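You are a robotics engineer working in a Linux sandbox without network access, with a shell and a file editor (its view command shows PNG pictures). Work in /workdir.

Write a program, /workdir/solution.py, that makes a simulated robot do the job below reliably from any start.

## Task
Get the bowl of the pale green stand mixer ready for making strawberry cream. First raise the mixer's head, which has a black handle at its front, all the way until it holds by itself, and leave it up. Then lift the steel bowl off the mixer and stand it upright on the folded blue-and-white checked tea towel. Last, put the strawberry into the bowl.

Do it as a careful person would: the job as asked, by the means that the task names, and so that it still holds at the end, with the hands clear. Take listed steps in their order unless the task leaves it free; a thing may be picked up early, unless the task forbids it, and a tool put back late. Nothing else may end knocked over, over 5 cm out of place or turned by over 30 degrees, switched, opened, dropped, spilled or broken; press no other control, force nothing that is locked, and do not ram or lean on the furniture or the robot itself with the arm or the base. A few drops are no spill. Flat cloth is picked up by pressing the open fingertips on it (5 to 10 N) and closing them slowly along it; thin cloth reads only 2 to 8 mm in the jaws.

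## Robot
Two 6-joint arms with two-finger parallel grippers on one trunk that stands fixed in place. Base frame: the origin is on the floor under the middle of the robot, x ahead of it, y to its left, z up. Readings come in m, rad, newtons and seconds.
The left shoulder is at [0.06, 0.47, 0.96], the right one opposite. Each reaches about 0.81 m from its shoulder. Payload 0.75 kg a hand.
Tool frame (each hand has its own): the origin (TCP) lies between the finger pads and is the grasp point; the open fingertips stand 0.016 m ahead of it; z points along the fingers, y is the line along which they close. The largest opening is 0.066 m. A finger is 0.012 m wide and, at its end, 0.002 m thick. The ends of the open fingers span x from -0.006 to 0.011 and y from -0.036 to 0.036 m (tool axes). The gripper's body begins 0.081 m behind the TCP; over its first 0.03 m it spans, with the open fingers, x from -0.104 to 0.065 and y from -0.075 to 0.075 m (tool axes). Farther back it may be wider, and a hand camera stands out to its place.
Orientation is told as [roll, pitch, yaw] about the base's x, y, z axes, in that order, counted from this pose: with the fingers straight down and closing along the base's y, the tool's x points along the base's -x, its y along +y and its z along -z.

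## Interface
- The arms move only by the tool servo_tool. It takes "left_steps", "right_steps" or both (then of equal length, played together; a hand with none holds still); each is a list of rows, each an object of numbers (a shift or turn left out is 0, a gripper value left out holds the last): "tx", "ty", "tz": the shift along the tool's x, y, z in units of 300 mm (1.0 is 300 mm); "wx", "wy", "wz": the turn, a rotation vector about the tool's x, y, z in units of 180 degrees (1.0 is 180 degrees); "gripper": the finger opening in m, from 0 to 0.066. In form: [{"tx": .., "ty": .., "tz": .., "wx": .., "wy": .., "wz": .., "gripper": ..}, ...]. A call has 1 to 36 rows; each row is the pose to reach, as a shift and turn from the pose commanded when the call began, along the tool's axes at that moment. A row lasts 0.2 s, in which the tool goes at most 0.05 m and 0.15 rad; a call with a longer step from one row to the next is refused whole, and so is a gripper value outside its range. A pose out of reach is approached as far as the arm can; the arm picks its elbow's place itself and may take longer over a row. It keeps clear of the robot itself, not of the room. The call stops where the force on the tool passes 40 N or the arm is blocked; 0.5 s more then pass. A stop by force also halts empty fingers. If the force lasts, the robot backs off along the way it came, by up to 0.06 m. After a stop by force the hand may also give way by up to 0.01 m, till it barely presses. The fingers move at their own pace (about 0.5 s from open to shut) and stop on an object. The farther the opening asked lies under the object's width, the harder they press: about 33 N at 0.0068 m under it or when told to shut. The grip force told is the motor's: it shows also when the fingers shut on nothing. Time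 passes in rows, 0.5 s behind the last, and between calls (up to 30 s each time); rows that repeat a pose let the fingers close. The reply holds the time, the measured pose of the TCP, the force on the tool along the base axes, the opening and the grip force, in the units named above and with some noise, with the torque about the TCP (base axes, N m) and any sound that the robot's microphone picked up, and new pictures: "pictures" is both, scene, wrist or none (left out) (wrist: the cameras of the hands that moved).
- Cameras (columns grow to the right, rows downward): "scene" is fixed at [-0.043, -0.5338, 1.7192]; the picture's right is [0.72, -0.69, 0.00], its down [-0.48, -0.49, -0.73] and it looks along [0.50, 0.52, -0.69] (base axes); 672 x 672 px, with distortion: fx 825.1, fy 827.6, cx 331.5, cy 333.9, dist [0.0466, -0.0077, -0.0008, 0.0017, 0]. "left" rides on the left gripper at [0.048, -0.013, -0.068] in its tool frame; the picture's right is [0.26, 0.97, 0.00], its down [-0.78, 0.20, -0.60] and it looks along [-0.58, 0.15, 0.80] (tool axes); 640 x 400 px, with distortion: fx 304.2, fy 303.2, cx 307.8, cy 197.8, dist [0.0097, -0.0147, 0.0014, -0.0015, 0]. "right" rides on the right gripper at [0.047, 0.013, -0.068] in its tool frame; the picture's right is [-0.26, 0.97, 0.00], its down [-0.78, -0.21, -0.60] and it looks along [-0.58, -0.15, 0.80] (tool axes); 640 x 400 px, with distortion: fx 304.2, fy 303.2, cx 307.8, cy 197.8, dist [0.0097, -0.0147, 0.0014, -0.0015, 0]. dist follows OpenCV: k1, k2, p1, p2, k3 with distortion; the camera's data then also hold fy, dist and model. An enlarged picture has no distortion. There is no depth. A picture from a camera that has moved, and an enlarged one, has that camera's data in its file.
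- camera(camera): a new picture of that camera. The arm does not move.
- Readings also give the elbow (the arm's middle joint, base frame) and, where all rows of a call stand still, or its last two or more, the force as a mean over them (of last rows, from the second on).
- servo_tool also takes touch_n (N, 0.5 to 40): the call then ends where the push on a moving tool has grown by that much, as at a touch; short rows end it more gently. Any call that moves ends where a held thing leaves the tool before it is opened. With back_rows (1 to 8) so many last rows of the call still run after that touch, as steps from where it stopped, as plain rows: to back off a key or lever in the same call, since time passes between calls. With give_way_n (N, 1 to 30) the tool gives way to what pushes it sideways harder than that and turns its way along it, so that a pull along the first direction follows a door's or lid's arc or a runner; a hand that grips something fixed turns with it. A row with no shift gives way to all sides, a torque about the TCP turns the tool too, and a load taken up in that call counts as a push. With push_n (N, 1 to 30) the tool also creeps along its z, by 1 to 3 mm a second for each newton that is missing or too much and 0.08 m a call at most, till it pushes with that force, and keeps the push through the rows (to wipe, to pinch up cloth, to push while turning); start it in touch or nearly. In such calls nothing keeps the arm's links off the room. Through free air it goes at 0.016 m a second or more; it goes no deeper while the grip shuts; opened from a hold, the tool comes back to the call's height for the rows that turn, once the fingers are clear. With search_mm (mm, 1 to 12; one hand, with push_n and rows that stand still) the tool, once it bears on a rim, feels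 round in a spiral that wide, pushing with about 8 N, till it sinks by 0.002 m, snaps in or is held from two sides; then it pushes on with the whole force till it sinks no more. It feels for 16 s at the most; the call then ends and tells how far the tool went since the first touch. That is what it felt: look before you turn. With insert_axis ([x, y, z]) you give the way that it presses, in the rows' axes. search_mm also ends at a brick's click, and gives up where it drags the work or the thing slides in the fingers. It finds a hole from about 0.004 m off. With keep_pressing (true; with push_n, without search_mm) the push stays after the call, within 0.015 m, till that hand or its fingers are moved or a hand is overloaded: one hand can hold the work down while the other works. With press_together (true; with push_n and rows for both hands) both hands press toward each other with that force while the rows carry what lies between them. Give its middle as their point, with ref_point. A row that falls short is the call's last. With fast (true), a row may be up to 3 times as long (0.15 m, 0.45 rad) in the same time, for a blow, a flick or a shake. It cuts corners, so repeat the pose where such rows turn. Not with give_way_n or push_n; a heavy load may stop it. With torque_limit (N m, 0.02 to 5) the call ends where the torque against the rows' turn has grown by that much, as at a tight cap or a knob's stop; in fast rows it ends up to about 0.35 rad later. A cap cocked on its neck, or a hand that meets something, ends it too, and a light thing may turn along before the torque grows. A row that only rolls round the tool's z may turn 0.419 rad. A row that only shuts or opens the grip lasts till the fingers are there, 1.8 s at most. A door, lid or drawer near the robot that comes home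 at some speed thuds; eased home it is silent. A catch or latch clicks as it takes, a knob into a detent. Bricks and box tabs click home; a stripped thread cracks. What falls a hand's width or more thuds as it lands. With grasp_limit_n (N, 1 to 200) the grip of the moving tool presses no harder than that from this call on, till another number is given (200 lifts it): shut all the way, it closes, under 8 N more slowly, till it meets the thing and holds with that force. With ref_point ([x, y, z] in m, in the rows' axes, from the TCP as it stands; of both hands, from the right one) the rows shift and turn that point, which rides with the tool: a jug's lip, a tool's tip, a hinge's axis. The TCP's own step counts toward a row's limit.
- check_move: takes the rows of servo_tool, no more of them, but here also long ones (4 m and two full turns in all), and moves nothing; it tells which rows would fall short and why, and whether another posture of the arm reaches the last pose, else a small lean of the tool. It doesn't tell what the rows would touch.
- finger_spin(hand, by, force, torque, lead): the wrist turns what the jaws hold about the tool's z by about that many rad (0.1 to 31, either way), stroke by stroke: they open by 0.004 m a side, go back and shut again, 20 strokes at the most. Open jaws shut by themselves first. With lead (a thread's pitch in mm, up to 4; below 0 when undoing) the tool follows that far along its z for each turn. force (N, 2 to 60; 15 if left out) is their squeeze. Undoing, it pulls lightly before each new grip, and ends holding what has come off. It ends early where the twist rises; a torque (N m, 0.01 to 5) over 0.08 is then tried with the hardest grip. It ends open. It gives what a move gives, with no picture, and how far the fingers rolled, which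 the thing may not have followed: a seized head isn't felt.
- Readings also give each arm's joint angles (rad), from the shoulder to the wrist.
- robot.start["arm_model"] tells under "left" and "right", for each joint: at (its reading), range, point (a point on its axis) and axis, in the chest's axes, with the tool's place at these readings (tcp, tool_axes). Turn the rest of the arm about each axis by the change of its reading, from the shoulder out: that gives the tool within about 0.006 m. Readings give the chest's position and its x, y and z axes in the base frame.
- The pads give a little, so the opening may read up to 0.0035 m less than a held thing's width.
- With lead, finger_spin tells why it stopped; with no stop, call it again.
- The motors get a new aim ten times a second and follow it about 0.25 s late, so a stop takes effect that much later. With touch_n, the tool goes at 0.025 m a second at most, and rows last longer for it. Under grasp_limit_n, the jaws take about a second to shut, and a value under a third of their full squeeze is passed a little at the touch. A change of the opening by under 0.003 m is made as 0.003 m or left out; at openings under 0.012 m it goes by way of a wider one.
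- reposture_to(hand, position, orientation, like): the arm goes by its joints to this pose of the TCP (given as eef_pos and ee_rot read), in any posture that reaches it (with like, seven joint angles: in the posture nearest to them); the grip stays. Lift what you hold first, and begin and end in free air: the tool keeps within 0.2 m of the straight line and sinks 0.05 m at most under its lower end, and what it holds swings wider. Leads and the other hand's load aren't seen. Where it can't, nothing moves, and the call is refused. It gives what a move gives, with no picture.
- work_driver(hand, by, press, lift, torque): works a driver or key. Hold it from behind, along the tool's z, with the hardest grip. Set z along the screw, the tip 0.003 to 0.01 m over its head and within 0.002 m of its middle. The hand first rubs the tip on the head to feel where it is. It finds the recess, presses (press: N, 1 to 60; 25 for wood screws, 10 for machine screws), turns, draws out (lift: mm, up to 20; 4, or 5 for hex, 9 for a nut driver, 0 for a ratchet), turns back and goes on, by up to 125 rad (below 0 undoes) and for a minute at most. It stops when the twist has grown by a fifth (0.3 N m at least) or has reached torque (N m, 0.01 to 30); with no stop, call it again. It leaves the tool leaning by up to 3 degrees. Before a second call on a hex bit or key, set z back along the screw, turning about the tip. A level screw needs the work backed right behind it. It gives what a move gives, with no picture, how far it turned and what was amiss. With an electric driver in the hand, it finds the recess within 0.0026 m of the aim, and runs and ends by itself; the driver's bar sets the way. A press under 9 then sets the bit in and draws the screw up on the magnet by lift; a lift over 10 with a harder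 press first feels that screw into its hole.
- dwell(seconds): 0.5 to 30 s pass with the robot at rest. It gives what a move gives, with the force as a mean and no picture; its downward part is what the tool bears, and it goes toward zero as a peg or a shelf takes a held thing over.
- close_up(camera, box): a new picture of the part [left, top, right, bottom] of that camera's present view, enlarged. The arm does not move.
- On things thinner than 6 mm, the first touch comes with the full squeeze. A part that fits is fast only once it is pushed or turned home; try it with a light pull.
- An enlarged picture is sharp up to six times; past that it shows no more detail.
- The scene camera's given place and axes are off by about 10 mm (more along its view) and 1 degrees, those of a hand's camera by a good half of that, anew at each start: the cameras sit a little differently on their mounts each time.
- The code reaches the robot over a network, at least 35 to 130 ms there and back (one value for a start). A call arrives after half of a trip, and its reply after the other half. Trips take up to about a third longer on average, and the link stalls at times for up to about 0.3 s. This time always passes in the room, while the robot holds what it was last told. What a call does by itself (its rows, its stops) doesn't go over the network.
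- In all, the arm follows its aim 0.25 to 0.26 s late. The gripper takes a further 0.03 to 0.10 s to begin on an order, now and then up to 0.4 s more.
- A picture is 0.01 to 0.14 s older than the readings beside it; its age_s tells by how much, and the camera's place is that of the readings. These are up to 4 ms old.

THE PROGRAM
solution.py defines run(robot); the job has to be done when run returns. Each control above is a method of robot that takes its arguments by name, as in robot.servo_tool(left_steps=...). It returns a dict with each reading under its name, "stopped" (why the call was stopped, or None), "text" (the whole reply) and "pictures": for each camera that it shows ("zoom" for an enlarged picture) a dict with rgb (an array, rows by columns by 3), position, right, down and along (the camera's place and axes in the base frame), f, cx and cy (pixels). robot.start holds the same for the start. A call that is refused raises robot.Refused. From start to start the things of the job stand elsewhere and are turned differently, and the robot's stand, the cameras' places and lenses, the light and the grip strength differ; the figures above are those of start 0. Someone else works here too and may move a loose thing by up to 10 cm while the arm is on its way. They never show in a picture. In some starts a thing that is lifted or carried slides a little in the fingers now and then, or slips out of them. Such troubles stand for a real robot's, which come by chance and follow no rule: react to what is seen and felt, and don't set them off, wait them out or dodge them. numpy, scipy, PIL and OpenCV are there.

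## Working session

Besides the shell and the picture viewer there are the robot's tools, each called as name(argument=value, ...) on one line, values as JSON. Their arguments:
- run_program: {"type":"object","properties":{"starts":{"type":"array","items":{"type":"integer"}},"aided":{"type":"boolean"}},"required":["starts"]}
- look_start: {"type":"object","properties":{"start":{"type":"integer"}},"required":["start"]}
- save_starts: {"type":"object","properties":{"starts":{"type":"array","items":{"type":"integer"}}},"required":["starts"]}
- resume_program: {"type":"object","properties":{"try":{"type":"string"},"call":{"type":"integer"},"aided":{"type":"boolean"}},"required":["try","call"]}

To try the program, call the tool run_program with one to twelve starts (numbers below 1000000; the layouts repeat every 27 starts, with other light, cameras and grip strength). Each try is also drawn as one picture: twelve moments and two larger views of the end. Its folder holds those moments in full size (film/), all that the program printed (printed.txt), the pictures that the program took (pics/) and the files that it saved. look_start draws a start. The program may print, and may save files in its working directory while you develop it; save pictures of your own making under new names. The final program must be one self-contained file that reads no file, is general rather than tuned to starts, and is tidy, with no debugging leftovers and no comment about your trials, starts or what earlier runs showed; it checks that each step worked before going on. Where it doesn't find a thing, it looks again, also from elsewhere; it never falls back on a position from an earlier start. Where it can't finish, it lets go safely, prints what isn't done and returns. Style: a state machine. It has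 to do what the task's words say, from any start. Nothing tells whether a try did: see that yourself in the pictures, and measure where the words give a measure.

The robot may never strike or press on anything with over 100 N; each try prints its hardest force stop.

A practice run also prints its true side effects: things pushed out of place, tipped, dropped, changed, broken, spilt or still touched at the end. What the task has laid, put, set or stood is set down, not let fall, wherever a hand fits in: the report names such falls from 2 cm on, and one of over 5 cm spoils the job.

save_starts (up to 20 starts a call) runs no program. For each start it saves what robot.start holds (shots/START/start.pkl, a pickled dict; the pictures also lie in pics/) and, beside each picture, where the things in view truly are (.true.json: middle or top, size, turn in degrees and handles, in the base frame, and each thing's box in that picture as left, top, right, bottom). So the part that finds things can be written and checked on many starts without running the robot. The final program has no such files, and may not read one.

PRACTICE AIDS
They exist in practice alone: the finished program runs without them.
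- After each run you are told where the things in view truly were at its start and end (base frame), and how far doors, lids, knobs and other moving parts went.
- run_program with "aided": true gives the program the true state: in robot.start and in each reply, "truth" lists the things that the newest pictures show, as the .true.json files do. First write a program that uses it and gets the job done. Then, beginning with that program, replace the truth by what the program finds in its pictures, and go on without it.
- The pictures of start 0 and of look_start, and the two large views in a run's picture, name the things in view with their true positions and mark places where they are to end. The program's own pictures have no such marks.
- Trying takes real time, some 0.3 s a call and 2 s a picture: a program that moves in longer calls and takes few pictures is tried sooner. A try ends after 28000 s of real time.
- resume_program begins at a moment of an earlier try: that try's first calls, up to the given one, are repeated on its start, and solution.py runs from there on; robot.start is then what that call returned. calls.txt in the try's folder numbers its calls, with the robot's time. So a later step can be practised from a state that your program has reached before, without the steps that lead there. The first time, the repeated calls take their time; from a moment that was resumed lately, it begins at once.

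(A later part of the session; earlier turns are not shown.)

```bash
cd /workdir/dev; cat d_arm.py
```

```text
# ---------------------------------------------------------------- the arms

UPPER_ARM, FOREARM, HAND_LENGTH, ELBOW_OFFSET = 0.3059, 0.3, 0.2, 0.196
JOINT_LOW = np.array([-2.93, -1.7, 0.4, -2.93, -1.72, -2.93])
JOINT_HIGH = np.array([2.93, 1.12, 2.98, 2.93, 2.08, 2.93])
JOINT_SPARE = 0.07
STRAIGHT_ELBOW, STRAIGHT_ELBOW_LADEN, STRAIGHT_ELBOW_SINKING = 1.1, 1.55, 0.9
SOFTNESS = np.array([1, 1, 1, 2, 2, 2])
MOST_SAG = np.array([0.02, 0.035, 0.025, 0.03, 0.03, 0.03])
BOWL_LOAD = np.array([0.03, 0.03, 0.018, 0.06, 0.06, 0.33])
LOAD_DOUBT = np.array([0.006, 0.012, 0.008, 0.015, 0.015, 0.015])
LADEN_REACH = 0.495
LOST_AIM, PAUSE_ROWS = 0.075, 1.5
LINK_RADIUS = 0.035
STAND_FRONT, STAND_TOP = 0.115, -0.11


class Trouble(Exception):
    """A step did not work out."""


def linkage(q):
    """Elbow, wrist and tool pose for six joint angles, counted from the shoulder."""
    swivel = about_z(q[0])
    forearm = swivel @ about_y(q[1] + q[2])
    elbow = swivel @ about_y(q[1] + ELBOW_OFFSET)[:, 2] * UPPER_ARM
    wrist = elbow + forearm[:, 2] * FOREARM
    axes = forearm @ about_z(q[3]) @ about_y(q[4]) @ about_z(q[5])
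    return elbow, wrist, pose(wrist + axes[:, 2] * HAND_LENGTH, axes)


def postures(tool):
    """The joint angles that put the tool at a pose counted from the shoulder."""
    wrist = tool[:3, 3] - tool[:3, 2] * HAND_LENGTH
    cosine = (wrist @ wrist - UPPER_ARM ** 2 - FOREARM ** 2) / (2 * UPPER_ARM * FOREARM)
    if abs(cosine) > 1:
        return []
    bend = np.arccos(cosine)
    lean = np.arctan2(norm(wrist[:2]), wrist[2]) - np.arctan2(FOREARM * np.sin(bend), UPPER_ARM + FOREARM * cosine)
    m = (about_z(azimuth(wrist)) @ about_y(lean + bend)).T @ tool[:3, :3]
    options = [np.array([azimuth(wrist), lean - ELBOW_OFFSET, bend + ELBOW_OFFSET, azimuth(s * m[:, 2]),
                         s * np.arccos(np.clip(m[2, 2], -1, 1)), np.arctan2(s * m[2, 1], -s * m[2, 0])])
               for s in (1, -1)]
    return [q for q in options if (q > JOINT_LOW).all() and (q < JOINT_HIGH).all()]


def nearest_posture(tool, q):
    return min(postures(tool), key=lambda option: np.abs(option - q).sum(), default=None)


def eased_posture(tool, q):
    """Joint angles near q that come close to a pose, using the spare ends of their ranges; or None."""
    def miss(p):
        return np.r_[gap(linkage(p)[2], tool) * np.repeat([1, 0.15], 3), 0.004 * (p - q)]

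    low, high = JOINT_LOW - JOINT_SPARE, JOINT_HIGH + JOINT_SPARE
    result = least_squares(miss, np.clip(q, low + 1e-6, high - 1e-6), bounds=(low, high), max_nfev=15)
    return result.x if norm(result.fun) < 0.015 else None


def joint_steps(a, b, pitch):
    """Joint angles on the straight way from a to b, without a."""
    return list(np.linspace(a, b, int(np.abs(b - a).max() / pitch) + 2)[1:])


def droop(q):
    """How far each motor's aim lies from its joint when the empty arm rests."""
    return np.array([0, 0.0126 - 0.07 * norm(linkage(q)[1][:2]), 0.003, 0, -0.006, 0])


def in_strokes(path, straight, hold_tip):
    """A path in which a nearly straight arm turns shoulder and elbow only both up or both down.

    Turning against each other, their friction would read as a collision. The wrist keeps the hand's
    orientation through the strokes, or with hold_tip its place.
    """
    def bent_to(q, pair):
        wrist, tool = linkage(np.r_[q[0], pair, q[3:]])[1], linkage(q)[2]
        axes = tool[:3, :3]
        if hold_tip:
            axes = turn(np.cross(axes[:, 2], unit(tool[:3, 3] - wrist))) @ axes
        posture = nearest_posture(pose(wrist + axes[:, 2] * HAND_LENGTH, axes), q)
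        return posture if posture is not None and np.abs(posture - q).max() < 0.3 else np.r_[q[0], pair, q[3:]]

    fine = [q for a, b in zip(path, path[1:]) for q in joint_steps(a, b, 0.015)]
    result, last = [path[0]], path[0]
    for k, q in enumerate(fine, 1):
        if q[2] > straight:
            result.append(q)
        elif k == len(fine) or (np.abs(q - last) > [0.06, 0.03, 0.05, 0.15, 0.15, 0.15]).any():
            pair = result[-1][1:3]
            rising, sinking = (q[1:3] - pair).min() < -0.007, (q[1:3] - pair).max() > 0.007
            if rising:
                pair = np.minimum(q[1:3], pair - 0.005)
                result.append(bent_to((last + q) / 2 if sinking else q, pair))
            if sinking or not rising:
                result.append(bent_to(q, np.maximum(q[1:3], pair + 0.005) if sinking else pair))
        else:
            continue
        last = q
    return result


class Arm:
    """One arm. Joint angles are the true ones and poses lie in the mixer's frame, as far as both are known."""

    def __init__(self, robot, side, estimate):
        self.robot, self.side, self.estimate = robot, side, estimate
        self.shoulder = np.add(robot.start["chest position"], robot.start["arm_model"][side]["point"][1])
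        self.signs = np.array([-1, 1, 1, -1, 1, -1]) if side == "left" else np.ones(6)
        self.read(robot.start)
        self.rest = self.reading.copy()
        self.mount = inv(pose(self.shoulder) @ linkage(self.reading)[2]) @ camera_pose(robot.start["pictures"][side])
        self.calibrated = self.oriented = False
        self.aim = self.reading + droop(self.reading)
        self.sag, self.load, self.burden, self.overloaded = np.zeros(6), np.zeros(6), None, False
        self.straight, self.least_opening = STRAIGHT_ELBOW, 0.0

    def read(self, reply):
        self.reading = np.delete(reply[self.side + "_joint angles"], 2) * self.signs
        self.opening, self.force = reply[self.side + "_width"], np.array(reply[self.side + "_wrist_force"])

    @property
    def joints(self):
        return self.reading + self.estimate[self.side]

    @property
    def holding(self):
        return self.least_opening > 0

    @property
    def parked(self):
        return self.rest + self.estimate[self.side]

    @property
    def root(self):
        return self.estimate.base @ pose(self.shoulder)

    @property
    def tool(self):
        return self.tool_at(self.joints)

    def tool_at(self, q):
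        return self.root @ linkage(q)[2]

    def parts(self, q):
        """The tool pose and the centre line of the links."""
        elbow, wrist, tool = linkage(q)
        line = np.vstack([np.linspace(0.5 * elbow, elbow, 4), np.linspace(elbow, wrist, 8)[1:]])
        return self.root @ tool, placed(self.root, line)

    def silhouettes(self):
        """Point sets whose hulls cover the arm."""
        tool, line = self.parts(self.joints)
        box = lattice(*[(-LINK_RADIUS, LINK_RADIUS)] * 3, 1)
        return [np.vstack([line[a] + box, line[b] + box]) for a, b in ((0, 3), (3, -1))] + [
            placed(tool, HAND_BODY), placed(tool, fingers(self.opening).reshape(-1, 3))]

    def off_stand(self, points):
        """How far points keep from the platform that carries the arms."""
        x, _, z = placed(inv(self.root), points).T
        return np.maximum(x - STAND_FRONT, z - STAND_TOP).min()

    def postures(self, tool):
        return postures(inv(self.root) @ tool)

    def trace(self, tools, q, eased=False):
        """Joint angles for a run of nearby poses, going on from q; None if the arm cannot follow them."""
        path = []
        for tool in inv(self.root) @ tools:
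            nearest = nearest_posture(tool, q)
            if nearest is None or np.abs(nearest - q).max() > 0.9:
                nearest = eased_posture(tool, q) if eased else None
            if nearest is None:
                return None
            path.append(nearest)
            q = nearest
        return path

    def call(self, control, **arguments):
        try:
            reply = control(**arguments)
        except self.robot.Refused as refusal:
            raise Trouble(f"the {self.side} arm refused a move ({refusal})")
        self.read(reply)
        if reply["stopped"]:
            self.aim = self.reading.copy()
        if self.opening < self.least_opening:
            self.least_opening = 0.0
            raise Trouble(f"the {self.side} hand lost its hold")
        return reply

    def command(self, rows, **options):
        return self.call(self.robot.servo_tool, **{self.side + "_steps": rows}, **options)

    def skip_to(self, aim):
        """Goes to a nearby aim by the joints, which also leads through a straight wrist."""
        self.aim, tool = aim, pose(self.shoulder) @ linkage(aim)[2]
        self.call(self.robot.reposture_to, hand=self.side, position=tool[:3, 3].tolist(),
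                  orientation=Rotation.from_matrix(tool[:3, :3] * [-1, 1, -1]).as_euler("xyz").tolist(),
                  like=np.insert(aim * self.signs, 2, 0.0).tolist())

    def renew_aim(self):
        """In free air: starts afresh from the joints if the motors' aim cannot be where it is reckoned to be."""
        if np.abs(self.aim - self.reading - droop(self.reading)).max() > LOST_AIM:
            self.sag = np.zeros(6)
            self.skip_to(self.resting_aim(self.reading))

    def resting_aim(self, q):
        return q + droop(q) + self.sag + self.load

    def dead_band(self, q):
        """How much more or less a motor has to be asked for before its joint slides."""
        shoulder = 0.004 + 0.034 * norm(linkage(q)[1][:2]) + 0.2 * min(abs(self.load[1]), 0.04)
        return np.array([0.003, shoulder, 0.008, 0.003, 0.005, 0.003])

    def aims_for(self, path):
        """Motor aims for a path of readings, each joint led through its dead band, and each joint's last way.

        An aim is repeated where the arm should pause: at the end of a stroke, and at the very end.
        """
        turning_point, band = self.reading, self.dead_band(self.reading)
        slack = np.clip(self.aim - self.resting_aim(self.reading), -band, band)
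        way, aims = np.zeros(6), [self.aim]
        for last, goal in zip(path, path[1:]):
            for q in joint_steps(last, goal, 0.02):
                moving = (np.abs(q - turning_point) > 0.0025) | ((q - turning_point) * way > 0)
                way, before = np.where(moving, np.sign(q - turning_point), way), way
                turning_point = np.where(moving, q, turning_point)
                if q[2] < self.straight and moving[1] != moving[2]:
                    way[1:3] = way[1] if moving[1] else way[2]
                if q[2] < self.straight and way[1] * before[1] < 0:
                    aims.append(aims[-1])
                aim = self.resting_aim(q) + np.where(way == 0, slack, self.dead_band(q) * way)
                aims += joint_steps(aims[-1], aim, 0.005)
        return aims + aims[-1:], way

    def follow(self, aims, pace, floor=None):
        """Plays motor aims as rows of servo_tool; False if the move was stopped or fell short.

        With a floor it goes row by row, and counts the last aim as reached once the hand has sunk that low.
        """
        tools = [linkage(aim)[2] for aim in aims]
        steps = np.array([np.r_[norm(gap(a, b).reshape(2, 3), axis=1) / [0.036, 0.11], np.abs(q - p) / 0.14].max()
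                          for a, b, p, q in zip(tools, tools[1:], aims, aims[1:])])
        paces = [min(pace, 0.4) if aim[2] < self.straight else pace for aim in aims[1:]]
        length = np.cumsum(np.r_[0, np.where(steps < 1e-7, PAUSE_ROWS, steps / paces)])
        marks = np.searchsorted(length, np.linspace(0, length[-1], int(length[-1]) + 2)[1:])
        origin, count = tools[0], 36 if floor is None else 1
        for first in range(0, len(marks), count):
            part = marks[first:first + count]
            rows = [gap(pose(), inv(origin) @ tools[mark]) / np.repeat([0.3, np.pi], 3) for mark in part]
            self.aim, origin = aims[part[-1]], tools[part[-1]]
            reply = self.command([dict(zip(("tx", "ty", "tz", "wx", "wy", "wz"), row.tolist())) for row in rows])
            if reply["stopped"]:
                return False
            if "would meet" in reply["text"]:
                self.aim = self.resting_aim(self.reading)
                raise Trouble(f"the {self.side} arm came too near the robot itself")
            if "out of reach" in reply["text"]:
                reached = linkage(self.resting_aim(self.reading))[2]
                done = first + np.argmin([norm(gap(reached, tools[mark])) for mark in part])
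                self.skip_to(aims[marks[min(done + 3, len(marks) - 1)]])
                return False
            if floor is not None and self.tool[2, 3] < floor:
                self.aim = aims[-1]
                break
        return True

    def play(self, path, pace=1.0, loaded=False, hold_tip=False, floor=None):
        """Moves through a list of joint angles and notes the sag, or the load; False if the move was stopped."""
        readings = [self.reading] + [q - self.estimate[self.side] for q in path]
        if self.burden is not None:
            usual = self.usual_load()
            far_out = norm(linkage(self.reading)[1][:2]) > LADEN_REACH
            self.overloaded |= far_out or self.load[1] < usual[1] - 1.5 * LOAD_DOUBT[1]
            self.load = np.clip(self.load, usual - LOAD_DOUBT, usual + LOAD_DOUBT)
        if self.overloaded:  # The elbow takes over what the shoulder cannot raise.
            readings = [q + max(self.reading[1] - q[1], 0) * np.array([0, 1, -1.5, 0, 0, 0]) for q in readings]
        aims, way = self.aims_for(in_strokes(readings, self.straight, hold_tip))
        if not self.follow(aims, pace, floor):
            self.overloaded = self.burden is not None
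            return False
        lead, band = self.aim - self.resting_aim(self.reading), self.dead_band(self.reading)
        if np.abs(lead).max() > 0.15:
            other = nearest_posture(linkage(self.aim)[2], self.reading)
            self.aim = self.aim if other is None else other
            return True
        surplus = lead - np.where(way == 0, np.clip(lead, -band, band), band * way)
        if loaded or self.burden is not None:
            self.load = self.load + surplus
        else:
            self.sag = np.clip(self.sag + surplus, -MOST_SAG, MOST_SAG)
        return True

    def rates(self, direction, point=(0, 0, 0)):
        """How fast each joint carries a point of the hand in a direction."""
        return np.array([(placed(self.tool_at(self.joints + d), point) - placed(self.tool, point)) @ direction
                         for d in np.eye(6) * 1e-4]) * 1e4

    def usual_load(self):
        return BOWL_LOAD * self.rates(UP, self.burden)

    def take_up(self, burden):
        """Bears the bowl's weight, which hangs at that point of the tool frame."""
        self.burden, self.straight = burden, STRAIGHT_ELBOW_LADEN
        self.load = self.usual_load()

    def put_down(self):
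        self.burden, self.load, self.overloaded = None, np.zeros(6), False

    def direct_load(self, direction, most):
        """Turns the lead that bears a load into one that presses in that direction only, and no longer than most."""
        rates = self.rates(direction)
        length = min(rates @ self.load, most - rates @ (self.sag + droop(self.reading)))
        self.load = SOFTNESS * rates * length / (rates @ (SOFTNESS * rates))

    @property
    def stretching_force(self):
        """The part of the force reading that points away from the shoulder."""
        return self.force @ unit(linkage(self.reading)[1])

    def unload(self):
        """Stops bearing on what the hand holds."""
        if self.load.any():
            self.put_down()
            self.follow(list(np.linspace(self.aim, self.resting_aim(self.reading), 12)), 0.4)

    def open(self, opening=OPEN):
        self.least_opening = 0.0
        self.command([{"gripper": opening}] * 3)

    def grasp(self, least, most, force=200):
        """Shuts the fingers; True if they stop between these openings. From then on a slip is noticed."""
        self.command([{"gripper": 0.0}] * (3 if force > 10 else 9), grasp_limit_n=force)
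        held = least < self.opening < most
        self.least_opening = least * held
        return held
```

```bash
cd /workdir/dev; cat e_world.py
```

```text
# ---------------------------------------------------------------- what is known


class Estimate:
    """A Kalman filter for the mixer's place and for how far the joint readings and the cameras are off."""

    JOINTS = [0.025] * 3 + [0.045] * 3
    HAND_CAMERA = [0.0055] * 3 + [0.007] * 3
    SPREADS = {"left": JOINTS, "right": JOINTS, "left camera": HAND_CAMERA, "right camera": HAND_CAMERA,
               "scene camera": [0.009, 0.009, 0.012] + [0.012] * 3, "mixer": [0.02] * 3 + [0, 0, 0.07]}

    def __init__(self):
        self.slices = {name: slice(6 * k, 6 * k + 6) for k, name in enumerate(self.SPREADS)}
        self.x = np.zeros(6 * len(self.slices))
        self.cover = np.diag(np.ravel(list(self.SPREADS.values())) ** 2)
        self.guess_mixer(pose())

    def __getitem__(self, name):
        return self.x[self.slices[name]]

    def guess_mixer(self, mixer):
        self.mixer, self.base = mixer, inv(mixer)

    def loosen(self, name, share):
        part = self.slices[name]
        self.cover[part, part] += np.diag(np.multiply(self.SPREADS[name], share) ** 2)

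    def with_error(self, name, camera):
        return camera @ nudged(pose(), self[name + " camera"])

    def varied(self, change):
        other = copy.copy(self)
        other.x = self.x + change
        other.base = inv(nudged(self.mixer, other["mixer"]))
        return other

    def fit(self, view, camera, outlines, noise):
        """Fits outlines to a view whose pose is camera(estimate); gives the fit and the estimate after it."""
        start = camera(self)
        slope = np.column_stack([gap(start, camera(self.varied(d))) for d in np.eye(len(self.x)) * 1e-4]) * 1e4
        before = slope @ self.cover @ slope.T + np.diag(np.repeat(noise, 3) ** 2)
        spread = np.linalg.cholesky(before)
        fit = Fit(view.seen_from(start), outlines, spread, start[:3, 3])
        after = spread @ inv(fit.knowledge + np.eye(6)) @ spread.T
        gain = self.cover @ slope.T @ inv(before)
        result = self.varied(gain @ fit.x)
        result.cover = self.cover - gain @ (before - after) @ gain.T
        return fit, result

    def correct(self, miss, doubt):
        """Takes in that the number miss(estimate) is zero, to within doubt."""
        slope = np.array([miss(self.varied(d)) - miss(self) for d in np.eye(len(self.x)) * 1e-4]) * 1e4
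        gain = self.cover @ slope / (slope @ self.cover @ slope + doubt ** 2)
        self.adopt(self.varied(-gain * miss(self)))
        self.cover = self.cover - np.outer(gain, slope @ self.cover)

    def adopt(self, other):
        self.__dict__.update(other.__dict__)


class World:
    """Where the things are, in the mixer's frame."""

    def __init__(self):
        self.column, self.foot = Solid(COLUMN), Solid(FOOT)
        self.set_head(0.0)
        self.set_bowl(pose(SEAT))
        self.towel = self.berry = None

    def set_head(self, angle):
        self.angle, self.head_pose = angle, pose(axes=about_y(-angle))
        rod = np.vstack([HANDLE + d * HANDLE_RADIUS for d in np.vstack([np.eye(3), -np.eye(3)])])
        self.head, self.hub, self.beater, self.handle = (
            Solid(placed(self.head_pose, points)) for points in (HEAD, HUB, BEATER, rod))

    @property
    def head_front(self):
        return placed(self.head_pose, [0.25, 0, 0])

    def set_bowl(self, rim):
        self.bowl, self.bowl_hull = rim, Solid(placed(rim, BOWL))

    def with_bowl(self, rim):
        other = copy.copy(self)
        other.set_bowl(rim)
        return other

    def in_bowl(self, point):
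        return norm(point[:2] - self.bowl[:2, 3]) < 0.75 * BOWL_RADIUS and point[2] > self.bowl[2, 3] - BOWL_DEPTH

    def level_under(self, middle, radius):
        """The height of the highest thing, bowl and berry aside, under a disc."""
        points = middle * FLAT + ring(radius, TABLE + 0.018, 16)
        if self.foot.distance(points).min() < 0:
            return SEAT_TOP if norm((middle - SEAT) * FLAT) < SEAT_RADIUS + radius else FOOT_TOP
        return TABLE + TOWEL_HEIGHT * (self.towel is not None and self.off_towel(points).min() < TOWEL_SIDE / 2)

    def off_towel(self, points):
        """How far each point lies from the towel's middle, along its sides."""
        return np.abs(placed(inv(self.towel), points)[..., :2]).max(-1)

    def in_sight(self, eye, points, but=None):
        solids = [s for s in (self.head, self.hub, self.column, self.foot, self.bowl_hull) if s is not but]
        return ~np.any([solid.hides(eye, points, -0.003) for solid in solids], 0)

    def wall_outline(self, eye, pitch):
        """The bowl's silhouette without its rim."""
        rows = self.bowl_hull.outline(eye, pitch)
        return rows[placed(inv(self.bowl), rows[:, 0])[:, 2] < -0.005]

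    def outlines(self, *names):
        """A function that gives the named things' visible outlines for a view."""
        def for_view(view):
            eye, result = view.eye, {}
            for name in names:
                if name == "head":
                    cue, rows = "green", self.head.outline(eye, 0.006)
                elif name == "handle":
                    cue, rows = "dark", tube_outline(placed(self.head_pose, HANDLE), HANDLE_RADIUS, eye, 0.005)
                elif name == "foot":
                    cue, rows = "blue", self.foot.outline(eye, 0.025)
                elif name == "towel":
                    cue, rows = "blue", Solid(placed(self.towel, TOWEL)).outline(eye, 0.008)
                elif name == "wall":
                    cue, rows = "any", self.wall_outline(eye, 0.008)
                else:
                    cue, rows = "any", circle_outline(self.bowl, BOWL_RADIUS)
                result[name] = cue, rows[self.in_sight(eye, rows[:, 0])]
            return result
        return for_view

    def clearance(self, points, bowl=True, handle=True, berry=True, foot=True, table=True):
        """How far each point is from the nearest thing, but for those named as False."""
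        solids = [self.head, self.hub, self.beater, self.column] + [self.handle] * handle + [self.foot] * foot
        distances = [solid.distance(points) for solid in solids] + [points[:, 2] - TABLE] * table
        if bowl:
            local = placed(inv(self.bowl), points)
            section = np.column_stack([norm(local[:, :2], axis=1), local[:, 2]])[:, None] - BOWL_WALL[:-1]
            pieces = np.diff(BOWL_WALL, axis=0)
            share = np.clip((section * pieces).sum(2) / (pieces * pieces).sum(1), 0, 1)
            distances.append(norm(section - share[..., None] * pieces, axis=2).min(1))
            distances.append(norm(points[:, None] - placed(self.bowl, BOWL_HANDLE), axis=2).min(1) - 0.006)
        if berry and self.berry is not None:
            distances.append(norm(points - self.berry, axis=1) - BERRY_RADIUS)
        return np.min(distances, 0)


# ---------------------------------------------------------------- finding things


def blobs(mask, least):
    """The pixels of each patch of a mask that has at least that many, the largest first."""
    count, labels, stats, _ = cv2.connectedComponentsWithStats(mask.astype(np.uint8))
    order = [k for k in 1 + np.argsort(-stats[1:, 4]) if stats[k, 4] >= least]
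    return [np.argwhere(labels == k)[:, ::-1] for k in order[:8]]


def mixer_guesses(view, world):
    """Likely poses of the shut mixer, in the frame of the view's camera."""
    green = cv2.GaussianBlur(view.maps["green"], (0, 0), 2)
    level = (np.median(green) + 2 * np.percentile(green, 98.5)) / 3
    hinge_height = USUAL_TABLE_HEIGHT - TABLE
    outlines = world.outlines("head", "handle", "rim", "foot")
    shifts = lattice((-0.15, 0.15), (-0.08, 0.08), (0, 0), 0.01)
    guesses = []
    for pixels in blobs(green > level, 1200)[:2]:
        middle = view.at_height([pixels.mean(0)], hinge_height + 0.07)[0] * FLAT + UP * hinge_height
        blur = round(0.006 * view.focal[0] / norm(middle - view.eye)) + 1
        for yaw in np.arange(0, 360, 10) * DEG:
            mixer = pose(middle - 0.12 * heading(yaw), about_z(yaw))
            local = view.seen_from(inv(mixer) @ view.camera)
            score = np.zeros(len(shifts))
            for cue, rows in outlines(local).values():
                if len(rows):
                    spots = local.project(rows[:, :1] + shifts).swapaxes(1, 2)
                    score += local.edge_score(cue, spots, local.normals(rows), blur) - 0.3 * len(rows)
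            guesses.append((score.max(), mixer @ pose(shifts[score.argmax()])))
    guesses = [mixer for _, mixer in sorted(guesses, key=lambda guess: -guess[0])]
    return guesses[:4] + [mixer for mixer in guesses[4:] if mixer[:3, 0] @ guesses[0][:3, 0] < 0][:2]


def find_towel(view, world):
    """The towel's pose, or None. A square is matched to the checks in a plan view of the table."""
    cell, span = 0.004, 0.8
    grid = lattice((-span, span), (-span, span), (TABLE + 0.012, TABLE + 0.012), cell + 1e-9)
    side = round(np.sqrt(len(grid)))
    u, v = view.project(grid).astype(np.float32).T.reshape(2, side, side)
    blue, dark = (cv2.remap(view.maps[name], u, v, cv2.INTER_LINEAR) for name in ("blue", "dark"))
    seen = view.shows(grid, 1)
    seen[seen] = np.concatenate([world.in_sight(view.eye, part) for part in np.array_split(grid[seen], 50)])
    seen, uncovered = seen.reshape(side, side), view.shows(grid).reshape(side, side)
    texture = cv2.blur(np.abs(blue - cv2.blur(blue, (7, 7))), (5, 5))
    checks = seen & (cv2.dilate(blue * seen, np.ones((5, 5))) > 0.25) & (texture > 0.1) & (cv2.blur(dark, (5, 5)) < -1.9)
    votes = np.where(checks, 1, -1.0 * (seen & uncovered)).astype(np.float32)
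    area = (TOWEL_SIDE / cell) ** 2
    best = (0.25 * area, None)
    offsets = lattice((-0.12, 0.12), (-0.12, 0.12), (0, 0), cell + 1e-9)
    for yaw in np.arange(0, 90, 7.5) * DEG:
        square = np.abs(offsets @ about_z(yaw)).max(1) < TOWEL_SIDE / 2
        score = cv2.filter2D(votes, -1, square.reshape(round(np.sqrt(len(square))), -1).astype(np.float32))
        if score.max() > best[0]:
            best = (score.max(), pose(grid[score.argmax()] * FLAT + UP * TABLE, about_z(yaw)))
    if best[1] is None:
        return None
    if world.towel is not None:
        if votes.ravel()[world.off_towel(grid) < TOWEL_SIDE / 2].sum() > best[0] - 0.12 * area:
            return world.towel
    trial = copy.copy(world)
    trial.towel = best[1]
    spread = np.diag([0.008, 0.008, 0, 0, 0, 0.08])[:, [0, 1, 5]]
    fit = Fit(view, trial.outlines("towel"), spread, trial.towel[:3, 3])
    if fit.holds("towel", 20, 0.4):
        return fit.carry(trial.towel)
    return trial.towel if best[0] > 0.7 * area else None


def find_head(view, world):
    """The head's angle, or None."""
    options = []
    for angle in np.arange(0, 55, 10) * DEG:
        trial = copy.copy(world)
        trial.set_head(angle)
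        fit = Fit(view, trial.outlines("head", "handle"), np.diag([0.002, 0.002, 0.002, 0.01, 0.06, 0.01]), np.zeros(3))
        if fit.holds("head", 25, 0.5) and (fit.tried["handle"] < 20 or fit.holds("handle", 0, 0.35)):
            score = sum(fit.found[name] / (fit.tried[name] + 20) for name in fit.found)
            options.append((score, angle + fit.x[4]))
    return max(options)[1] if options else None


def fit_bowl(view, world, guess, spreads, pivot):
    """The bowl's pose, off a guess by about these shifts and turns about a point of the bowl; or None."""
    fit = Fit(view, world.with_bowl(guess).outlines("rim"), np.diag(spreads), placed(guess, pivot))
    return fit.carry(guess) if fit.holds("rim", 28, 0.7) else None


def find_standing_bowl(view, world):
    """The pose of the bowl if it stands about where it was last known, on the towel or on its seat; else None."""
    yaw = about_z(azimuth(world.bowl[:3, 0]))
    guesses = [pose(foot * FLAT + UP * (world.level_under(foot, 0.03) + BOWL_HEIGHT), yaw)
               for foot in (placed(world.bowl, BOWL_FOOT), world.towel[:3, 3], SEAT)]
    in_plain_view = view.shows(placed(guesses[0], ring(BOWL_RADIUS, 0))).mean() > 0.8
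    return first_found(fit_bowl(view, world, guess, [shift, shift, shift / 6, 2 * shift, 2 * shift, 0.001], BOWL_FOOT)
                       for shift in ((0.012, 0.04) if in_plain_view else (0.012,)) for guess in guesses)


def find_fallen_bowl(view, world):
    """The pose of the bowl, upright or on its side, anywhere round its way from the seat to the towel; or None."""
    shifts = lattice((-0.24, 0.24), (-0.28, 0.28), (0, 0), 0.012)
    guesses, finds = [], []
    for lean in [np.zeros(3), *ring(BOWL_TIPPED, 0, 16)]:
        axes = turn(lean) @ about_z(azimuth(world.bowl[:3, 0]))
        height = TABLE + TOWEL_HEIGHT / 2 - (BOWL @ axes[2]).min()
        guess = pose((SEAT + world.towel[:3, 3]) / 2 * FLAT + UP * height, axes)
        rows = np.vstack([circle_outline(guess, BOWL_RADIUS)[::2], world.with_bowl(guess).wall_outline(view.eye, 0.012)])
        score = view.edge_score("any", view.project(rows[:, :1] + shifts).swapaxes(1, 2), view.normals(rows), 3)
        guesses.append((-score.max() / len(rows), shifted(guess, shifts[score.argmax()])))
    spread = np.diag([0.012, 0.012, 0.015, 0.15, 0.15, 0.001])
    for _, bowl in by_cost(guesses)[:6]:
        for _ in range(2):
            fit = Fit(view, world.with_bowl(bowl).outlines("rim", "wall"), spread, bowl[:3, 3])
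            bowl = fit.carry(bowl)
        if fit.holds("rim", 50, 0.82) and fit.holds(None, 75, 0.68):
            finds.append((-sum(fit.found.values()), bowl))
    return cheapest(finds)[1] if finds else None


def find_bowl(view, world):
    return first_found(finder(view, world) for finder in (find_standing_bowl, find_fallen_bowl))


def find_bowl_and_towel(view, world):
    """The bowl's pose and that of the towel, which lies as before unless it is seen elsewhere; or None."""
    bowl = find_bowl(view, world)
    if bowl is None:
        return None
    towel = find_towel(view, world.with_bowl(bowl))
    return bowl, world.towel if towel is None else towel


def berry_sightings(view):
    """For each round red patch: the ray to its middle and its distance, were it the strawberry."""
    sightings = []
    for pixels in blobs(view.maps["red"] > 0.75, 30):
        rays = view.rays(cv2.convexHull(pixels.astype(np.int32))[:, 0])
        ray = unit(rays.mean(0))
        across = tool_axes(ray, view.camera[:3, 0])
        flat = (rays @ across)[:, :2].astype(np.float32) * 1000
        (x, y), radius = cv2.minEnclosingCircle(flat)
        area = cv2.contourArea(flat)
        if area > 1.3 * radius ** 2:
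            sightings.append((unit(across @ [x, y, 1000]), 1000 * np.sqrt(BERRY_AREA / area)))
    return sightings


def find_berry(view, world):
    """The middle of the strawberry, lying in the bowl or on whatever else is there; or None."""
    for ray, distance in berry_sightings(view):
        def at_level(level):
            return view.eye + ray * (level + 0.5 * BERRY_HEIGHT - view.eye[2]) / min(ray[2], -1e-3)

        at_rim, on_floor = (at_level(world.bowl[2, 3] - depth) for depth in (0.5 * BERRY_HEIGHT, BOWL_DEPTH))
        if norm(at_rim[:2] - world.bowl[:2, 3]) < BOWL_RADIUS:
            if world.in_bowl(on_floor):
                return on_floor
            continue
        for level in (TABLE, TABLE + TOWEL_HEIGHT, FOOT_TOP, SEAT_TOP):
            berry = at_level(level)
            if abs(world.level_under(berry, 0.0) - level) < 0.001 and 0.75 < distance / norm(berry - view.eye) < 1.4:
                return berry
    return None
```

```bash
cd /workdir/dev; cat f_plan.py
```

```text
# ---------------------------------------------------------------- planning

FULL_STRETCH = 0.595
LEVER = 0.06
BOWL_LIFT, BERRY_GRIP_RISE, BERRY_DROP = 0.025, 0.005, 0.01
FINGER_SPLAY, WALL_SLOPE = 5.5 * DEG, 3 * DEG
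JOINT_COST = np.array([2, 2, 1.5, 0.7, 0.7, 0.4])


def between(a, b, pitch=0.012):
    """Poses on the straight way from a to b, without a."""
    step = gap(a, b)
    count = int(max(norm(step[:3]), 0.2 * norm(step[3:])) / pitch) + 1
    return [nudged(a, step * (k + 1) / count) for k in range(count)]


def along(tools, pitch=0.012):
    return [tools[0]] + [tool for a, b in zip(tools, tools[1:]) for tool in between(a, b, pitch)]


def backed(tool, distance):
    return shifted(tool, -distance * tool[:3, 2])


def overreach(arm, tool):
    """How far a pose lies beyond the arm's reach; negative within it."""
    return norm(backed(tool, HAND_LENGTH)[:3, 3] - arm.root[:3, 3]) - FULL_STRETCH


def within_reach(arm, tool):
    outward = unit(backed(tool, HAND_LENGTH)[:3, 3] - arm.root[:3, 3])
    return shifted(tool, -max(overreach(arm, tool), 0) * outward)


def travel(a, b):
    return np.abs(a - b) @ JOINT_COST


def awkwardness(path):
    """A cost for postures near the end of a joint's range or with a straight wrist."""
    spare = np.delete(np.minimum(path - JOINT_LOW, JOINT_HIGH - path), 2, axis=1).min()
    return 0.03 * max(0.15 - spare, 0) + 0.02 * max(0.3 - np.abs(path)[:, 4].min(), 0)


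def leaning(bearing, tilt):
    """The hand pointing down, tilted toward a bearing, and closing level."""
    return tool_axes(heading(bearing) * np.sin(tilt) - UP * np.cos(tilt), heading(bearing + np.pi / 2))


def berry_holds():
    """The hand's orientations for picking the strawberry up, closing nearly level."""
    options = [leaning(bearing * DEG, tilt * DEG) @ about_z((flip + roll) * DEG) for bearing, tilt, flip, roll
               in itertools.product(range(0, 360, 15), (0, 15, 30, 40, 50), (0, 180), (0, -20, 20, -40, 40))
               if tilt or not (flip or roll)]
    return [axes for axes in options if abs(axes[2, 1]) < 0.27]


def at_berry(berry, axes):
    """The hand's pose round the strawberry, a little higher if one finger is the lower."""
    return pose(berry + UP * (BERRY_GRIP_RISE + 0.015 * abs(axes[2, 1])), axes)


def room_in_bowl(points):
    """How far points, given in the bowl's frame, lie inside its wall or above its rim."""
    radius, z = norm(points[..., :2], axis=-1), points[..., 2]
    walls = [((radius - r) * dz - (z - height) * dr) / np.hypot(dr, dz)
             for (r, height), (dr, dz) in zip(BOWL_WALL, np.diff(BOWL_WALL, axis=0))]
    return np.where(z < 0, np.min(walls, 0), np.hypot(np.maximum(BOWL_RADIUS - radius, 0), z))


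def way_up(tool):
    """The way on which a hand leaves the strawberry's place, on the table or in the bowl."""
    higher = shifted(tool, 0.05 * UP)
    return [tool, higher, backed(higher, 0.1)]


def raising_direction(point):
    return unit(np.cross(point, [0, 1, 0]))


class HandleGrip:
    """A hold on the head's handle: on its bar from the front, or on its corner from the side."""

    opening = 0.024

    def __init__(self, arm, side, first, last, flip):
        self.arm, self.side, self.first, self.last, self.flip = arm, side, first, last, flip
        bar, corner = (0.311, 0.008 * np.sign(arm.root[1, 3]), 0.056), (0.299, 0.029 * side, 0.056)
        self.point = self.home = np.array(corner if side else bar)

    def go_on_from(self, angle):
        """Counts from where the hand is now, but does not let a hold on the corner creep off it."""
        self.point = about_y(angle) @ self.arm.tool[:3, 3]
        if self.side:
            self.point = self.home + np.clip(self.point - self.home, [-0.003, -0.003, -1], [0.003, 0.003, 1])

    def tool(self, angle, lever=0.0):
        """The hand's pose at that angle of the head; lever tips its fingers toward the way the handle goes."""
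        head = about_y(-angle)
        point = head @ self.point
        slant = self.first + (self.last - self.first) * angle / HEAD_TRAVEL
        if self.side:
            axes = head @ tool_axes([-np.sin(slant), -self.side * np.cos(slant), 0], self.flip * UP)
        else:
            pointing = unit((point - self.arm.root[:3, 3]) * FLAT) * np.cos(slant) + UP * np.sin(slant)
            axes = tool_axes(pointing, self.flip * np.cross(pointing, [0, 1, 0]))
        return pose(point, turn(lever * np.cross(axes[:, 2], raising_direction(point))) @ axes)

    def arc(self, start, end, lever=0.0):
        angles = np.linspace(start, end, int(abs(end - start) / (2.5 * DEG)) + 2)
        return [within_reach(self.arm, self.tool(angle, lever)) for angle in angles]

    def way_out(self, world):
        self.point = about_y(world.angle) @ self.arm.tool[:3, 3]
        tool = self.tool(world.angle)
        return [tool, backed(tool, 0.04), shifted(backed(tool, 0.09), 0.02 * UP)]


class RimGrip:
    """A pinch on the bowl's wall at a bearing, the hand tilted along the rim and its inner finger a chord of the wall."""

    opening = 0.036
    DEPTH, CHORD = 0.048, 0.009

    def __init__(self, arm, bearing, tilt, flip):
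        self.arm, self.bearing, self.tilt, self.flip = arm, bearing, tilt, flip
        self.lean = 0.0
        self.in_bowl = self.approach(0.0, 0.27 * abs(tilt) - 4 * DEG)

    def approach(self, back, lean):
        """A pose in the bowl's frame on the way to the pinch: drawn back and leaning outward."""
        radial = heading(self.bearing)
        tangent = np.cross(UP, radial)
        upward = UP * np.cos(WALL_SLOPE + lean) + radial * np.sin(WALL_SLOPE + lean)
        normal = np.cross(tangent, upward)
        on_wall = upward * np.cos(self.tilt) + tangent * np.sin(self.tilt)
        pointing = -on_wall * np.cos(FINGER_SPLAY) - normal * np.sin(FINGER_SPLAY)
        crossing = (BOWL_RADIUS - 0.002) * radial + tangent * self.CHORD * np.sin(self.tilt)
        tip = crossing - on_wall * (self.DEPTH - back)
        return pose(tip - 0.016 * pointing, tool_axes(pointing, self.flip * normal))

    def tool(self, bowl):
        """The hand's pose that holds the bowl so; it leans outward by as much as the bowl sags in the pinch."""
        return bowl @ self.in_bowl

    def bowl(self):
        """Where the held bowl is."""
        return self.arm.tool @ inv(self.in_bowl)

    def way_in(self, bowl):
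        return [bowl @ self.approach(self.DEPTH + above, share * self.lean)
                for above, share in ((0.07, 1), (0.02, 1), (-0.015, 0.5), (-self.DEPTH, 0))]

    def way_out(self, world):
        return self.way_in(self.arm.tool @ inv(self.approach(0.0, 0.0)))[::-1]


class BerryGrip:
    """A light hold on the strawberry, the pose in which it is to be put down and a posture above that."""

    opening = 0.046

    def __init__(self, arm, axes, goal, above):
        self.arm, self.axes, self.goal, self.above = arm, axes, goal, above

    def tool(self, berry):
        return at_berry(berry, self.axes)

    def way_out(self, world):
        return way_up(self.arm.tool)


class Planner:
    def __init__(self, world, arms):
        self.world, self.arms = world, arms
        self.chance = np.random.default_rng(0)
        self.variety = 0.0

    def whim(self):
        """A random cost, so that a grip that keeps failing is not chosen every time."""
        return self.variety * self.chance.random() if self.variety else 0.0

    def other(self, arm):
        return next(other for other in self.arms.values() if other is not arm)

    def hand_room(self, tool, opening=OPEN, world=None, **touching):
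        """The hand's least distance from the things; the fingers may touch what is named as False."""
        world = world or self.world
        tips = placed(tool, fingers(opening).reshape(-1, 3))
        return min(world.clearance(placed(tool, HAND_BODY)).min(), world.clearance(tips, **touching).min())

    def room(self, arm, q, opening=OPEN, world=None, **touching):
        """The same for the whole arm, which also keeps off the parked other arm and the robot's stand."""
        tool, line = arm.parts(q)
        other = self.other(arm)
        other_tool, other_line = other.parts(other.parked)
        mine = np.vstack([line, placed(tool, HAND_BODY[::7]), tool[:3, 3]])
        theirs = np.vstack([other_line, placed(other_tool, HAND_BODY[::7]), other_tool[:3, 3]])
        apart = norm(mine[:, None] - theirs, axis=2).min() - 2 * LINK_RADIUS
        off_stand = min(arm.off_stand(line[4:]) - 0.02, arm.off_stand(placed(tool, HAND_BODY)))
        links = (world or self.world).clearance(line).min() - LINK_RADIUS
        return min(self.hand_room(tool, opening, world, **touching), links, apart, off_stand)

    def route(self, arm, goal, margin=0.04):
        """Joint angles that lead to the goal through free air, or None."""
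        start = arm.joints
        ends = [(q, self.room(arm, q, arm.opening)) for q in (start, goal)]

        def free(a, b):
            steps = np.linspace(a, b, int(travel(a, b) / 0.12) + 3)[1:-1]
            for q in self.chance.permutation(steps):
                needed = min(margin, *[room - 0.004 + 0.03 * travel(q, end) for end, room in ends])
                if self.room(arm, q, arm.opening) < needed:
                    return False
            return True

        if free(start, goal):
            return [goal]
        stray = np.array([0.3, 0.35, 0.35, 0.4, 0.5, 0.4])
        ways = [[start + (goal - start) * share + self.chance.normal(size=6) * stray * self.chance.uniform(0.2, 1.5)
                 for share in shares] for shares in [(0.5,), (0.2,), (0.8,), (0.1, 0.9), (0, 1)] * 150]
        ways = [way + [goal] for way in ways if (np.array(way) > JOINT_LOW).all() and (np.array(way) < JOINT_HIGH).all()]
        for way in sorted(ways, key=lambda way: sum(map(travel, [start] + way, way))):
            if all(self.room(arm, q, arm.opening) > margin for q in way[:-1]) and all(map(free, [start] + way, way)):
                return way
        return None

    def viewpoints(self, arm, target, distance, margin):
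        """Joint angles from which the hand's camera has the target between the fingers, the nearest first."""
        ray = unit([0, -0.25, 1])
        sight = tool_axes(ray, np.array([0.0, 1, 0]))
        options = []
        slopes = (70, 85) if self.world.bowl_hull.distance(target) < -0.01 else (35, 50, 65, 80)
        for bearing, slope, roll in itertools.product(range(0, 360, 20), slopes, range(0, 360, 30)):
            outward = heading(bearing * DEG) * np.cos(slope * DEG) + UP * np.sin(slope * DEG)
            axes = tool_axes(-outward, heading(bearing * DEG + np.pi / 2)) @ about_z(roll * DEG) @ sight.T
            options += arm.postures(pose(target + distance * outward, axes) @ inv(arm.mount))
        for q in sorted(options, key=lambda q: travel(q, arm.joints) + 3 * max(0.4 - abs(q[4]), 0)):
            if self.room(arm, q) > margin:
                yield q

    def handle_grip(self):
        """The best hold for raising the head from where it is, with the posture to start from."""
        worlds = [copy.copy(self.world) for _ in range(4)]
        for world, angle in zip(worlds, np.linspace(self.world.angle, HEAD_TRAVEL, 4)):
            world.set_head(angle)
        styles = [(0, first, last) for first in (-30, -15, 0) for last in range(-30, 25, 5) if last >= first]
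        styles += [(side, slant, slant) for side in (1, -1) for slant in (0, 5, 10, 15, 20)]
        best = (-np.inf, None, None)
        for arm, (side, first, last), flip in itertools.product(self.arms.values(), styles, (1, -1)):
            grip = HandleGrip(arm, side, first * DEG, last * DEG, flip)
            tools = [grip.tool(world.angle) for world in worlds]
            beyond = max(overreach(arm, tool) for tool in tools)
            if beyond > 0.035 or (not side and max(abs(tool[1, 2]) for tool in tools) > 0.6):
                continue
            room = min(self.hand_room(tools[0], 0.04, handle=False),
                       *[self.hand_room(tool, 0.02, world, handle=False) for tool, world in zip(tools, worlds)])
            for q in arm.postures(backed(tools[0], 0.09)):
                path = arm.trace(tools[:1] + grip.arc(self.world.angle, HEAD_TRAVEL), q)
                if path is not None:
                    score = (min(room, 0.012) - 0.15 * max(beyond + 0.08, 0) - 0.004 * abs(side)
                             - 0.0005 * (travel(arm.joints, q) + sum(map(travel, path, path[1:]))))
                    best = max(best, (score, grip, q), key=lambda option: option[0])
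        if best[1] is None:
            raise Trouble("no hand reaches the head's handle")
        return best[1:]

    def bowl_ways(self, goal):
        """Ways for the bowl from where it is to above a goal: straight, and round the mixer's column and beater."""
        ends = (self.world.bowl, goal)
        level = max(self.world.level_under(bowl[:3, 3], 0.075) for bowl in along(ends, 0.03))
        first, last = (pose(bowl[:3, 3] * FLAT + UP * (level + BOWL_HEIGHT + BOWL_LIFT), bowl[:3, :3]) for bowl in ends)
        for corners in ((), ((0.2, 0.8),), ((-0.2, 0.05), (-0.2, 0.5), (0.3, 0.9))):
            yield along([first] + [nudged(first, gap(first, last) * [x, y, 0, y, y, y]) for x, y in corners] + [last], 0.03)

    def bowl_goals(self, grip, turns):
        """For each turn of the bowl, how badly a grip stands it on the towel, and where."""
        spot = self.world.towel[:3, 3] + UP * (TOWEL_HEIGHT + BOWL_HEIGHT)
        for yaw in turns * DEG:
            goal = pose(spot, about_z(azimuth(self.world.bowl[:3, 0]) + yaw))
            tool = grip.tool(goal)
            beyond = overreach(grip.arm, tool)
            short = max(beyond + 0.015, 0)
            yield (short + 0.15 * max(beyond + 0.07, 0) + 0.004 * abs(yaw),
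                   shifted(goal, short * unit((grip.arm.root[:3, 3] - tool[:3, 3]) * FLAT)))

    def carrying(self, grip, goal, q):
        """The best way to carry the bowl to a goal from a posture at its rim, after its cost; or None."""
        emptied, body = self.world.with_bowl(shifted(goal, UP)), np.vstack([BOWL[:60], BOWL_HANDLE])
        best = (np.inf, None)
        for way in self.bowl_ways(goal):
            room = emptied.clearance(np.vstack([placed(bowl, body) for bowl in way[1:]]), foot=False, table=False).min()
            path = room > 0 and grip.arm.trace([within_reach(grip.arm, grip.tool(bowl)) for bowl in way + [goal]], q)
            if path:
                room = min(room, *[self.room(grip.arm, posture, 0.01, emptied) for posture in path])
                shoulder_rise = q[1] - min(posture[1] for posture in path)
                cost = (max(0.022 - room, 0) + 0.1 * (room < 0.005) + 0.1 * shoulder_rise + awkwardness([q] + path)
                        + 0.001 * sum(map(travel, [q] + path, path)))
                best = cheapest([best, (cost, way)])
        return best

    def rim_entry(self, grip):
        """Sets the lean with which the hand best gets to its pinch; gives the room on that way."""
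        options = []
        for grip.lean in np.array([0, 15, 30]) * DEG:
            way = along(grip.way_in(self.world.bowl), 0.025)
            room = min(self.hand_room(tool, grip.opening, bowl=False) for tool in way)
            options.append((min(room, 0.015) - 0.006 * grip.lean, room, grip.lean))
        _, room, grip.lean = max(options)
        return room

    def rim_grip(self):
        """The best pinch for taking the bowl to the towel: the grip, the posture to start from and the bowl's goal."""
        bowl, options = self.world.bowl, []
        for arm, bearing, tilt, flip in itertools.product(self.arms.values(), range(0, 360, 15), range(-50, 51, 10), (1, -1)):
            grip = RimGrip(arm, bearing * DEG, tilt * DEG, flip)
            tool = bowl @ grip.approach(0.0, 0.0)
            beyond = overreach(arm, tool)
            if abs(bearing - 90) > 35 + 40 * norm(bowl[:2, 2]) and beyond < -0.012 and arm.postures(tool):
                room = self.hand_room(tool, grip.opening, bowl=False)
                strain = 0.6 * max(beyond + 0.09, 0) + 0.015 * grip.tilt ** 2 + max(0.015 - room, 0) + self.whim()
                options += [(strain + cost, grip, goal) for cost, goal in self.bowl_goals(grip, np.arange(-90, 91, 15)) if room > 0.005]
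        best, entries = (np.inf, None, None, None), {}
        for cost, grip, goal in by_cost(options)[:1500]:
            if cost + 0.008 > best[0]:
                break
            if grip not in entries:
                entries[grip] = self.rim_entry(grip)
            way = grip.way_in(bowl)
            for q in grip.arm.postures(way[0]) if entries[grip] > 0.005 else ():
                path = grip.arm.trace(way, q)
                if path is not None and self.room(grip.arm, q) > 0.015:
                    total = (cost + max(0.012 - entries[grip], 0) + 0.001 * travel(grip.arm.joints, q) + awkwardness(path)
                             + self.carrying(grip, goal, path[-1])[0])
                    best = cheapest([best, (total, grip, q, goal)])
        if best[1] is None:
            raise Trouble("no hand can take the bowl to the towel")
        return best[1:]

    def berry_picks(self, arm, berry, holds):
        """Poses of the hand round the strawberry at a place on the table: each one's cost, and a posture before it."""
        hand = np.vstack([HAND_BODY, *fingers(OPEN)])
        for axes in holds:
            tool = at_berry(berry, axes)
            way = [backed(tool, 0.1), backed(tool, 0.05)] + way_up(tool)[:2]
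            beyond = max(overreach(arm, place) for place in way)
            starts = arm.postures(way[0]) if beyond < -0.005 else []
            if not starts:
                continue
            points = np.maximum(np.vstack([placed(place, hand) for place in way]), [-np.inf, -np.inf, TABLE + 0.012])
            room = min(self.world.clearance(points, berry=False, table=False).min(), arm.off_stand(points) - 0.015,
                       2 * (placed(tool, HAND_BODY)[:, 2].min() - TABLE) - 0.005)
            cost = (0.3 * max(beyond + 0.09, 0) + 0.015 * np.arccos(np.clip(-axes[2, 2], -1, 1)) ** 2
                    + 0.1 * abs(axes[2, 1]) + max(0.035 - room, 0) + 3 * max(0.01 - room, 0))
            for q in starts if room > 0.002 else ():
                path = arm.trace(way, q)
                if path and self.room(arm, q) > 0.015:
                    yield cost + 0.002 * travel(arm.joints, q) + awkwardness(path) + self.whim(), tool, q

    def berry_drops(self, arm):
        """Poses that hold the strawberry just over the bowl's floor: each one's cost, and a posture above it."""
        shifts = lattice((-0.048, 0.048), (-0.048, 0.048), (0, 0), 0.008)
        height = BERRY_HEIGHT / 2 + BERRY_GRIP_RISE + BERRY_DROP - BOWL_DEPTH
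        shifts = shifts[norm(shifts, axis=1) < 0.049] + UP * height
        tips = fingers(BerryGrip.opening).reshape(-1, 3)

        def room_at(axes, places):
            body, fingertips = (room_in_bowl(part @ axes.T + places[:, None]).min(1) for part in (FINE_HAND_BODY, tips))
            return np.minimum(body, fingertips + 0.008)

        outward = azimuth(self.world.bowl[:3, 3] - arm.root[:3, 3])
        leans = [(0, 0)] + list(itertools.product(range(-60, 61, 30), (10, 17, 24, 31, 38)))
        for (bearing, tilt), roll in itertools.product(np.array(leans) * DEG, np.arange(0, 360, 30) * DEG):
            axes = leaning(outward + bearing, tilt) @ about_z(roll)
            shift = shifts[(np.minimum(room_at(axes, shifts), 0.02) - 0.03 * norm(shifts[:, :2], axis=1)).argmax()]
            room = room_at(axes, np.array([place[:3, 3] for place in along(way_up(pose(shift, axes)), 0.02)])).min()
            way = way_up(pose(self.world.bowl[:3, 3] + shift, axes))[::-1]
            beyond = max(overreach(arm, place) for place in way)
            for q in arm.postures(way[0]) if beyond < -0.005 and room > 0.005 else ():
                path = arm.trace(along(way, 0.04), q)
                if path and self.room(arm, q, 0.03) > 0.02:
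                    strain = 0.1 * max(beyond + 0.07, 0) + awkwardness(path) + self.whim()
                    yield strain + 2 * (0.02 - min(room, 0.02)), way[-1], q

    def berry_relays(self, arm, picks):
        """Pairs of a pick and a like pose at a free place, near towel and mixer, where the other hand can take over."""
        marks = np.array([self.world.berry, self.world.towel[:3, 3], HANDLE[3]])
        xs, ys, _ = np.column_stack([marks.min(0), marks.max(0)])
        level_holds = [axes for axes in berry_holds() if abs(axes[2, 1]) < 0.01]
        picks = by_cost(picks)[:25]
        for spot in lattice(xs, ys, [TABLE + BERRY_HEIGHT / 2] * 2, 0.03):
            if self.world.level_under(spot, 0.045) == TABLE and self.world.bowl_hull.distance(spot) > 0.05:
                onward = cheapest(self.berry_picks(self.other(arm), spot, level_holds))
                for pick in picks if onward else ():
                    for cost, tool, q in self.berry_picks(arm, spot, [pick[1][:3, :3]]):
                        yield pick, (0.1 + cost + onward[0], shifted(tool, UP * 0.003), q)

    def berry_grip(self):
        """The best hold on the strawberry, bound for the bowl or for the other hand, and the posture to start from."""
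        picks = {arm: list(self.berry_picks(arm, self.world.berry, berry_holds())) for arm in self.arms.values()}
        drops = {arm: list(self.berry_drops(arm)) for arm in self.arms.values()}
        options = []
        for arm, other in itertools.permutations(self.arms.values()):
            pairs = itertools.product(by_cost(picks[arm])[:100], drops[arm])
            if picks[arm] and drops[other] and not (drops[arm] or picks[other]):
                pairs = self.berry_relays(arm, picks[arm])
            options += [(pick_cost + drop_cost + 0.002 * travel(q, above), arm, tool, q, goal, above)
                        for (pick_cost, tool, q), (drop_cost, goal, above) in pairs]
        if not options:
            raise Trouble("no hand can take the strawberry to the bowl")
        _, arm, tool, q, goal, above = cheapest(options)
        return BerryGrip(arm, tool[:3, :3], goal, above), q
```

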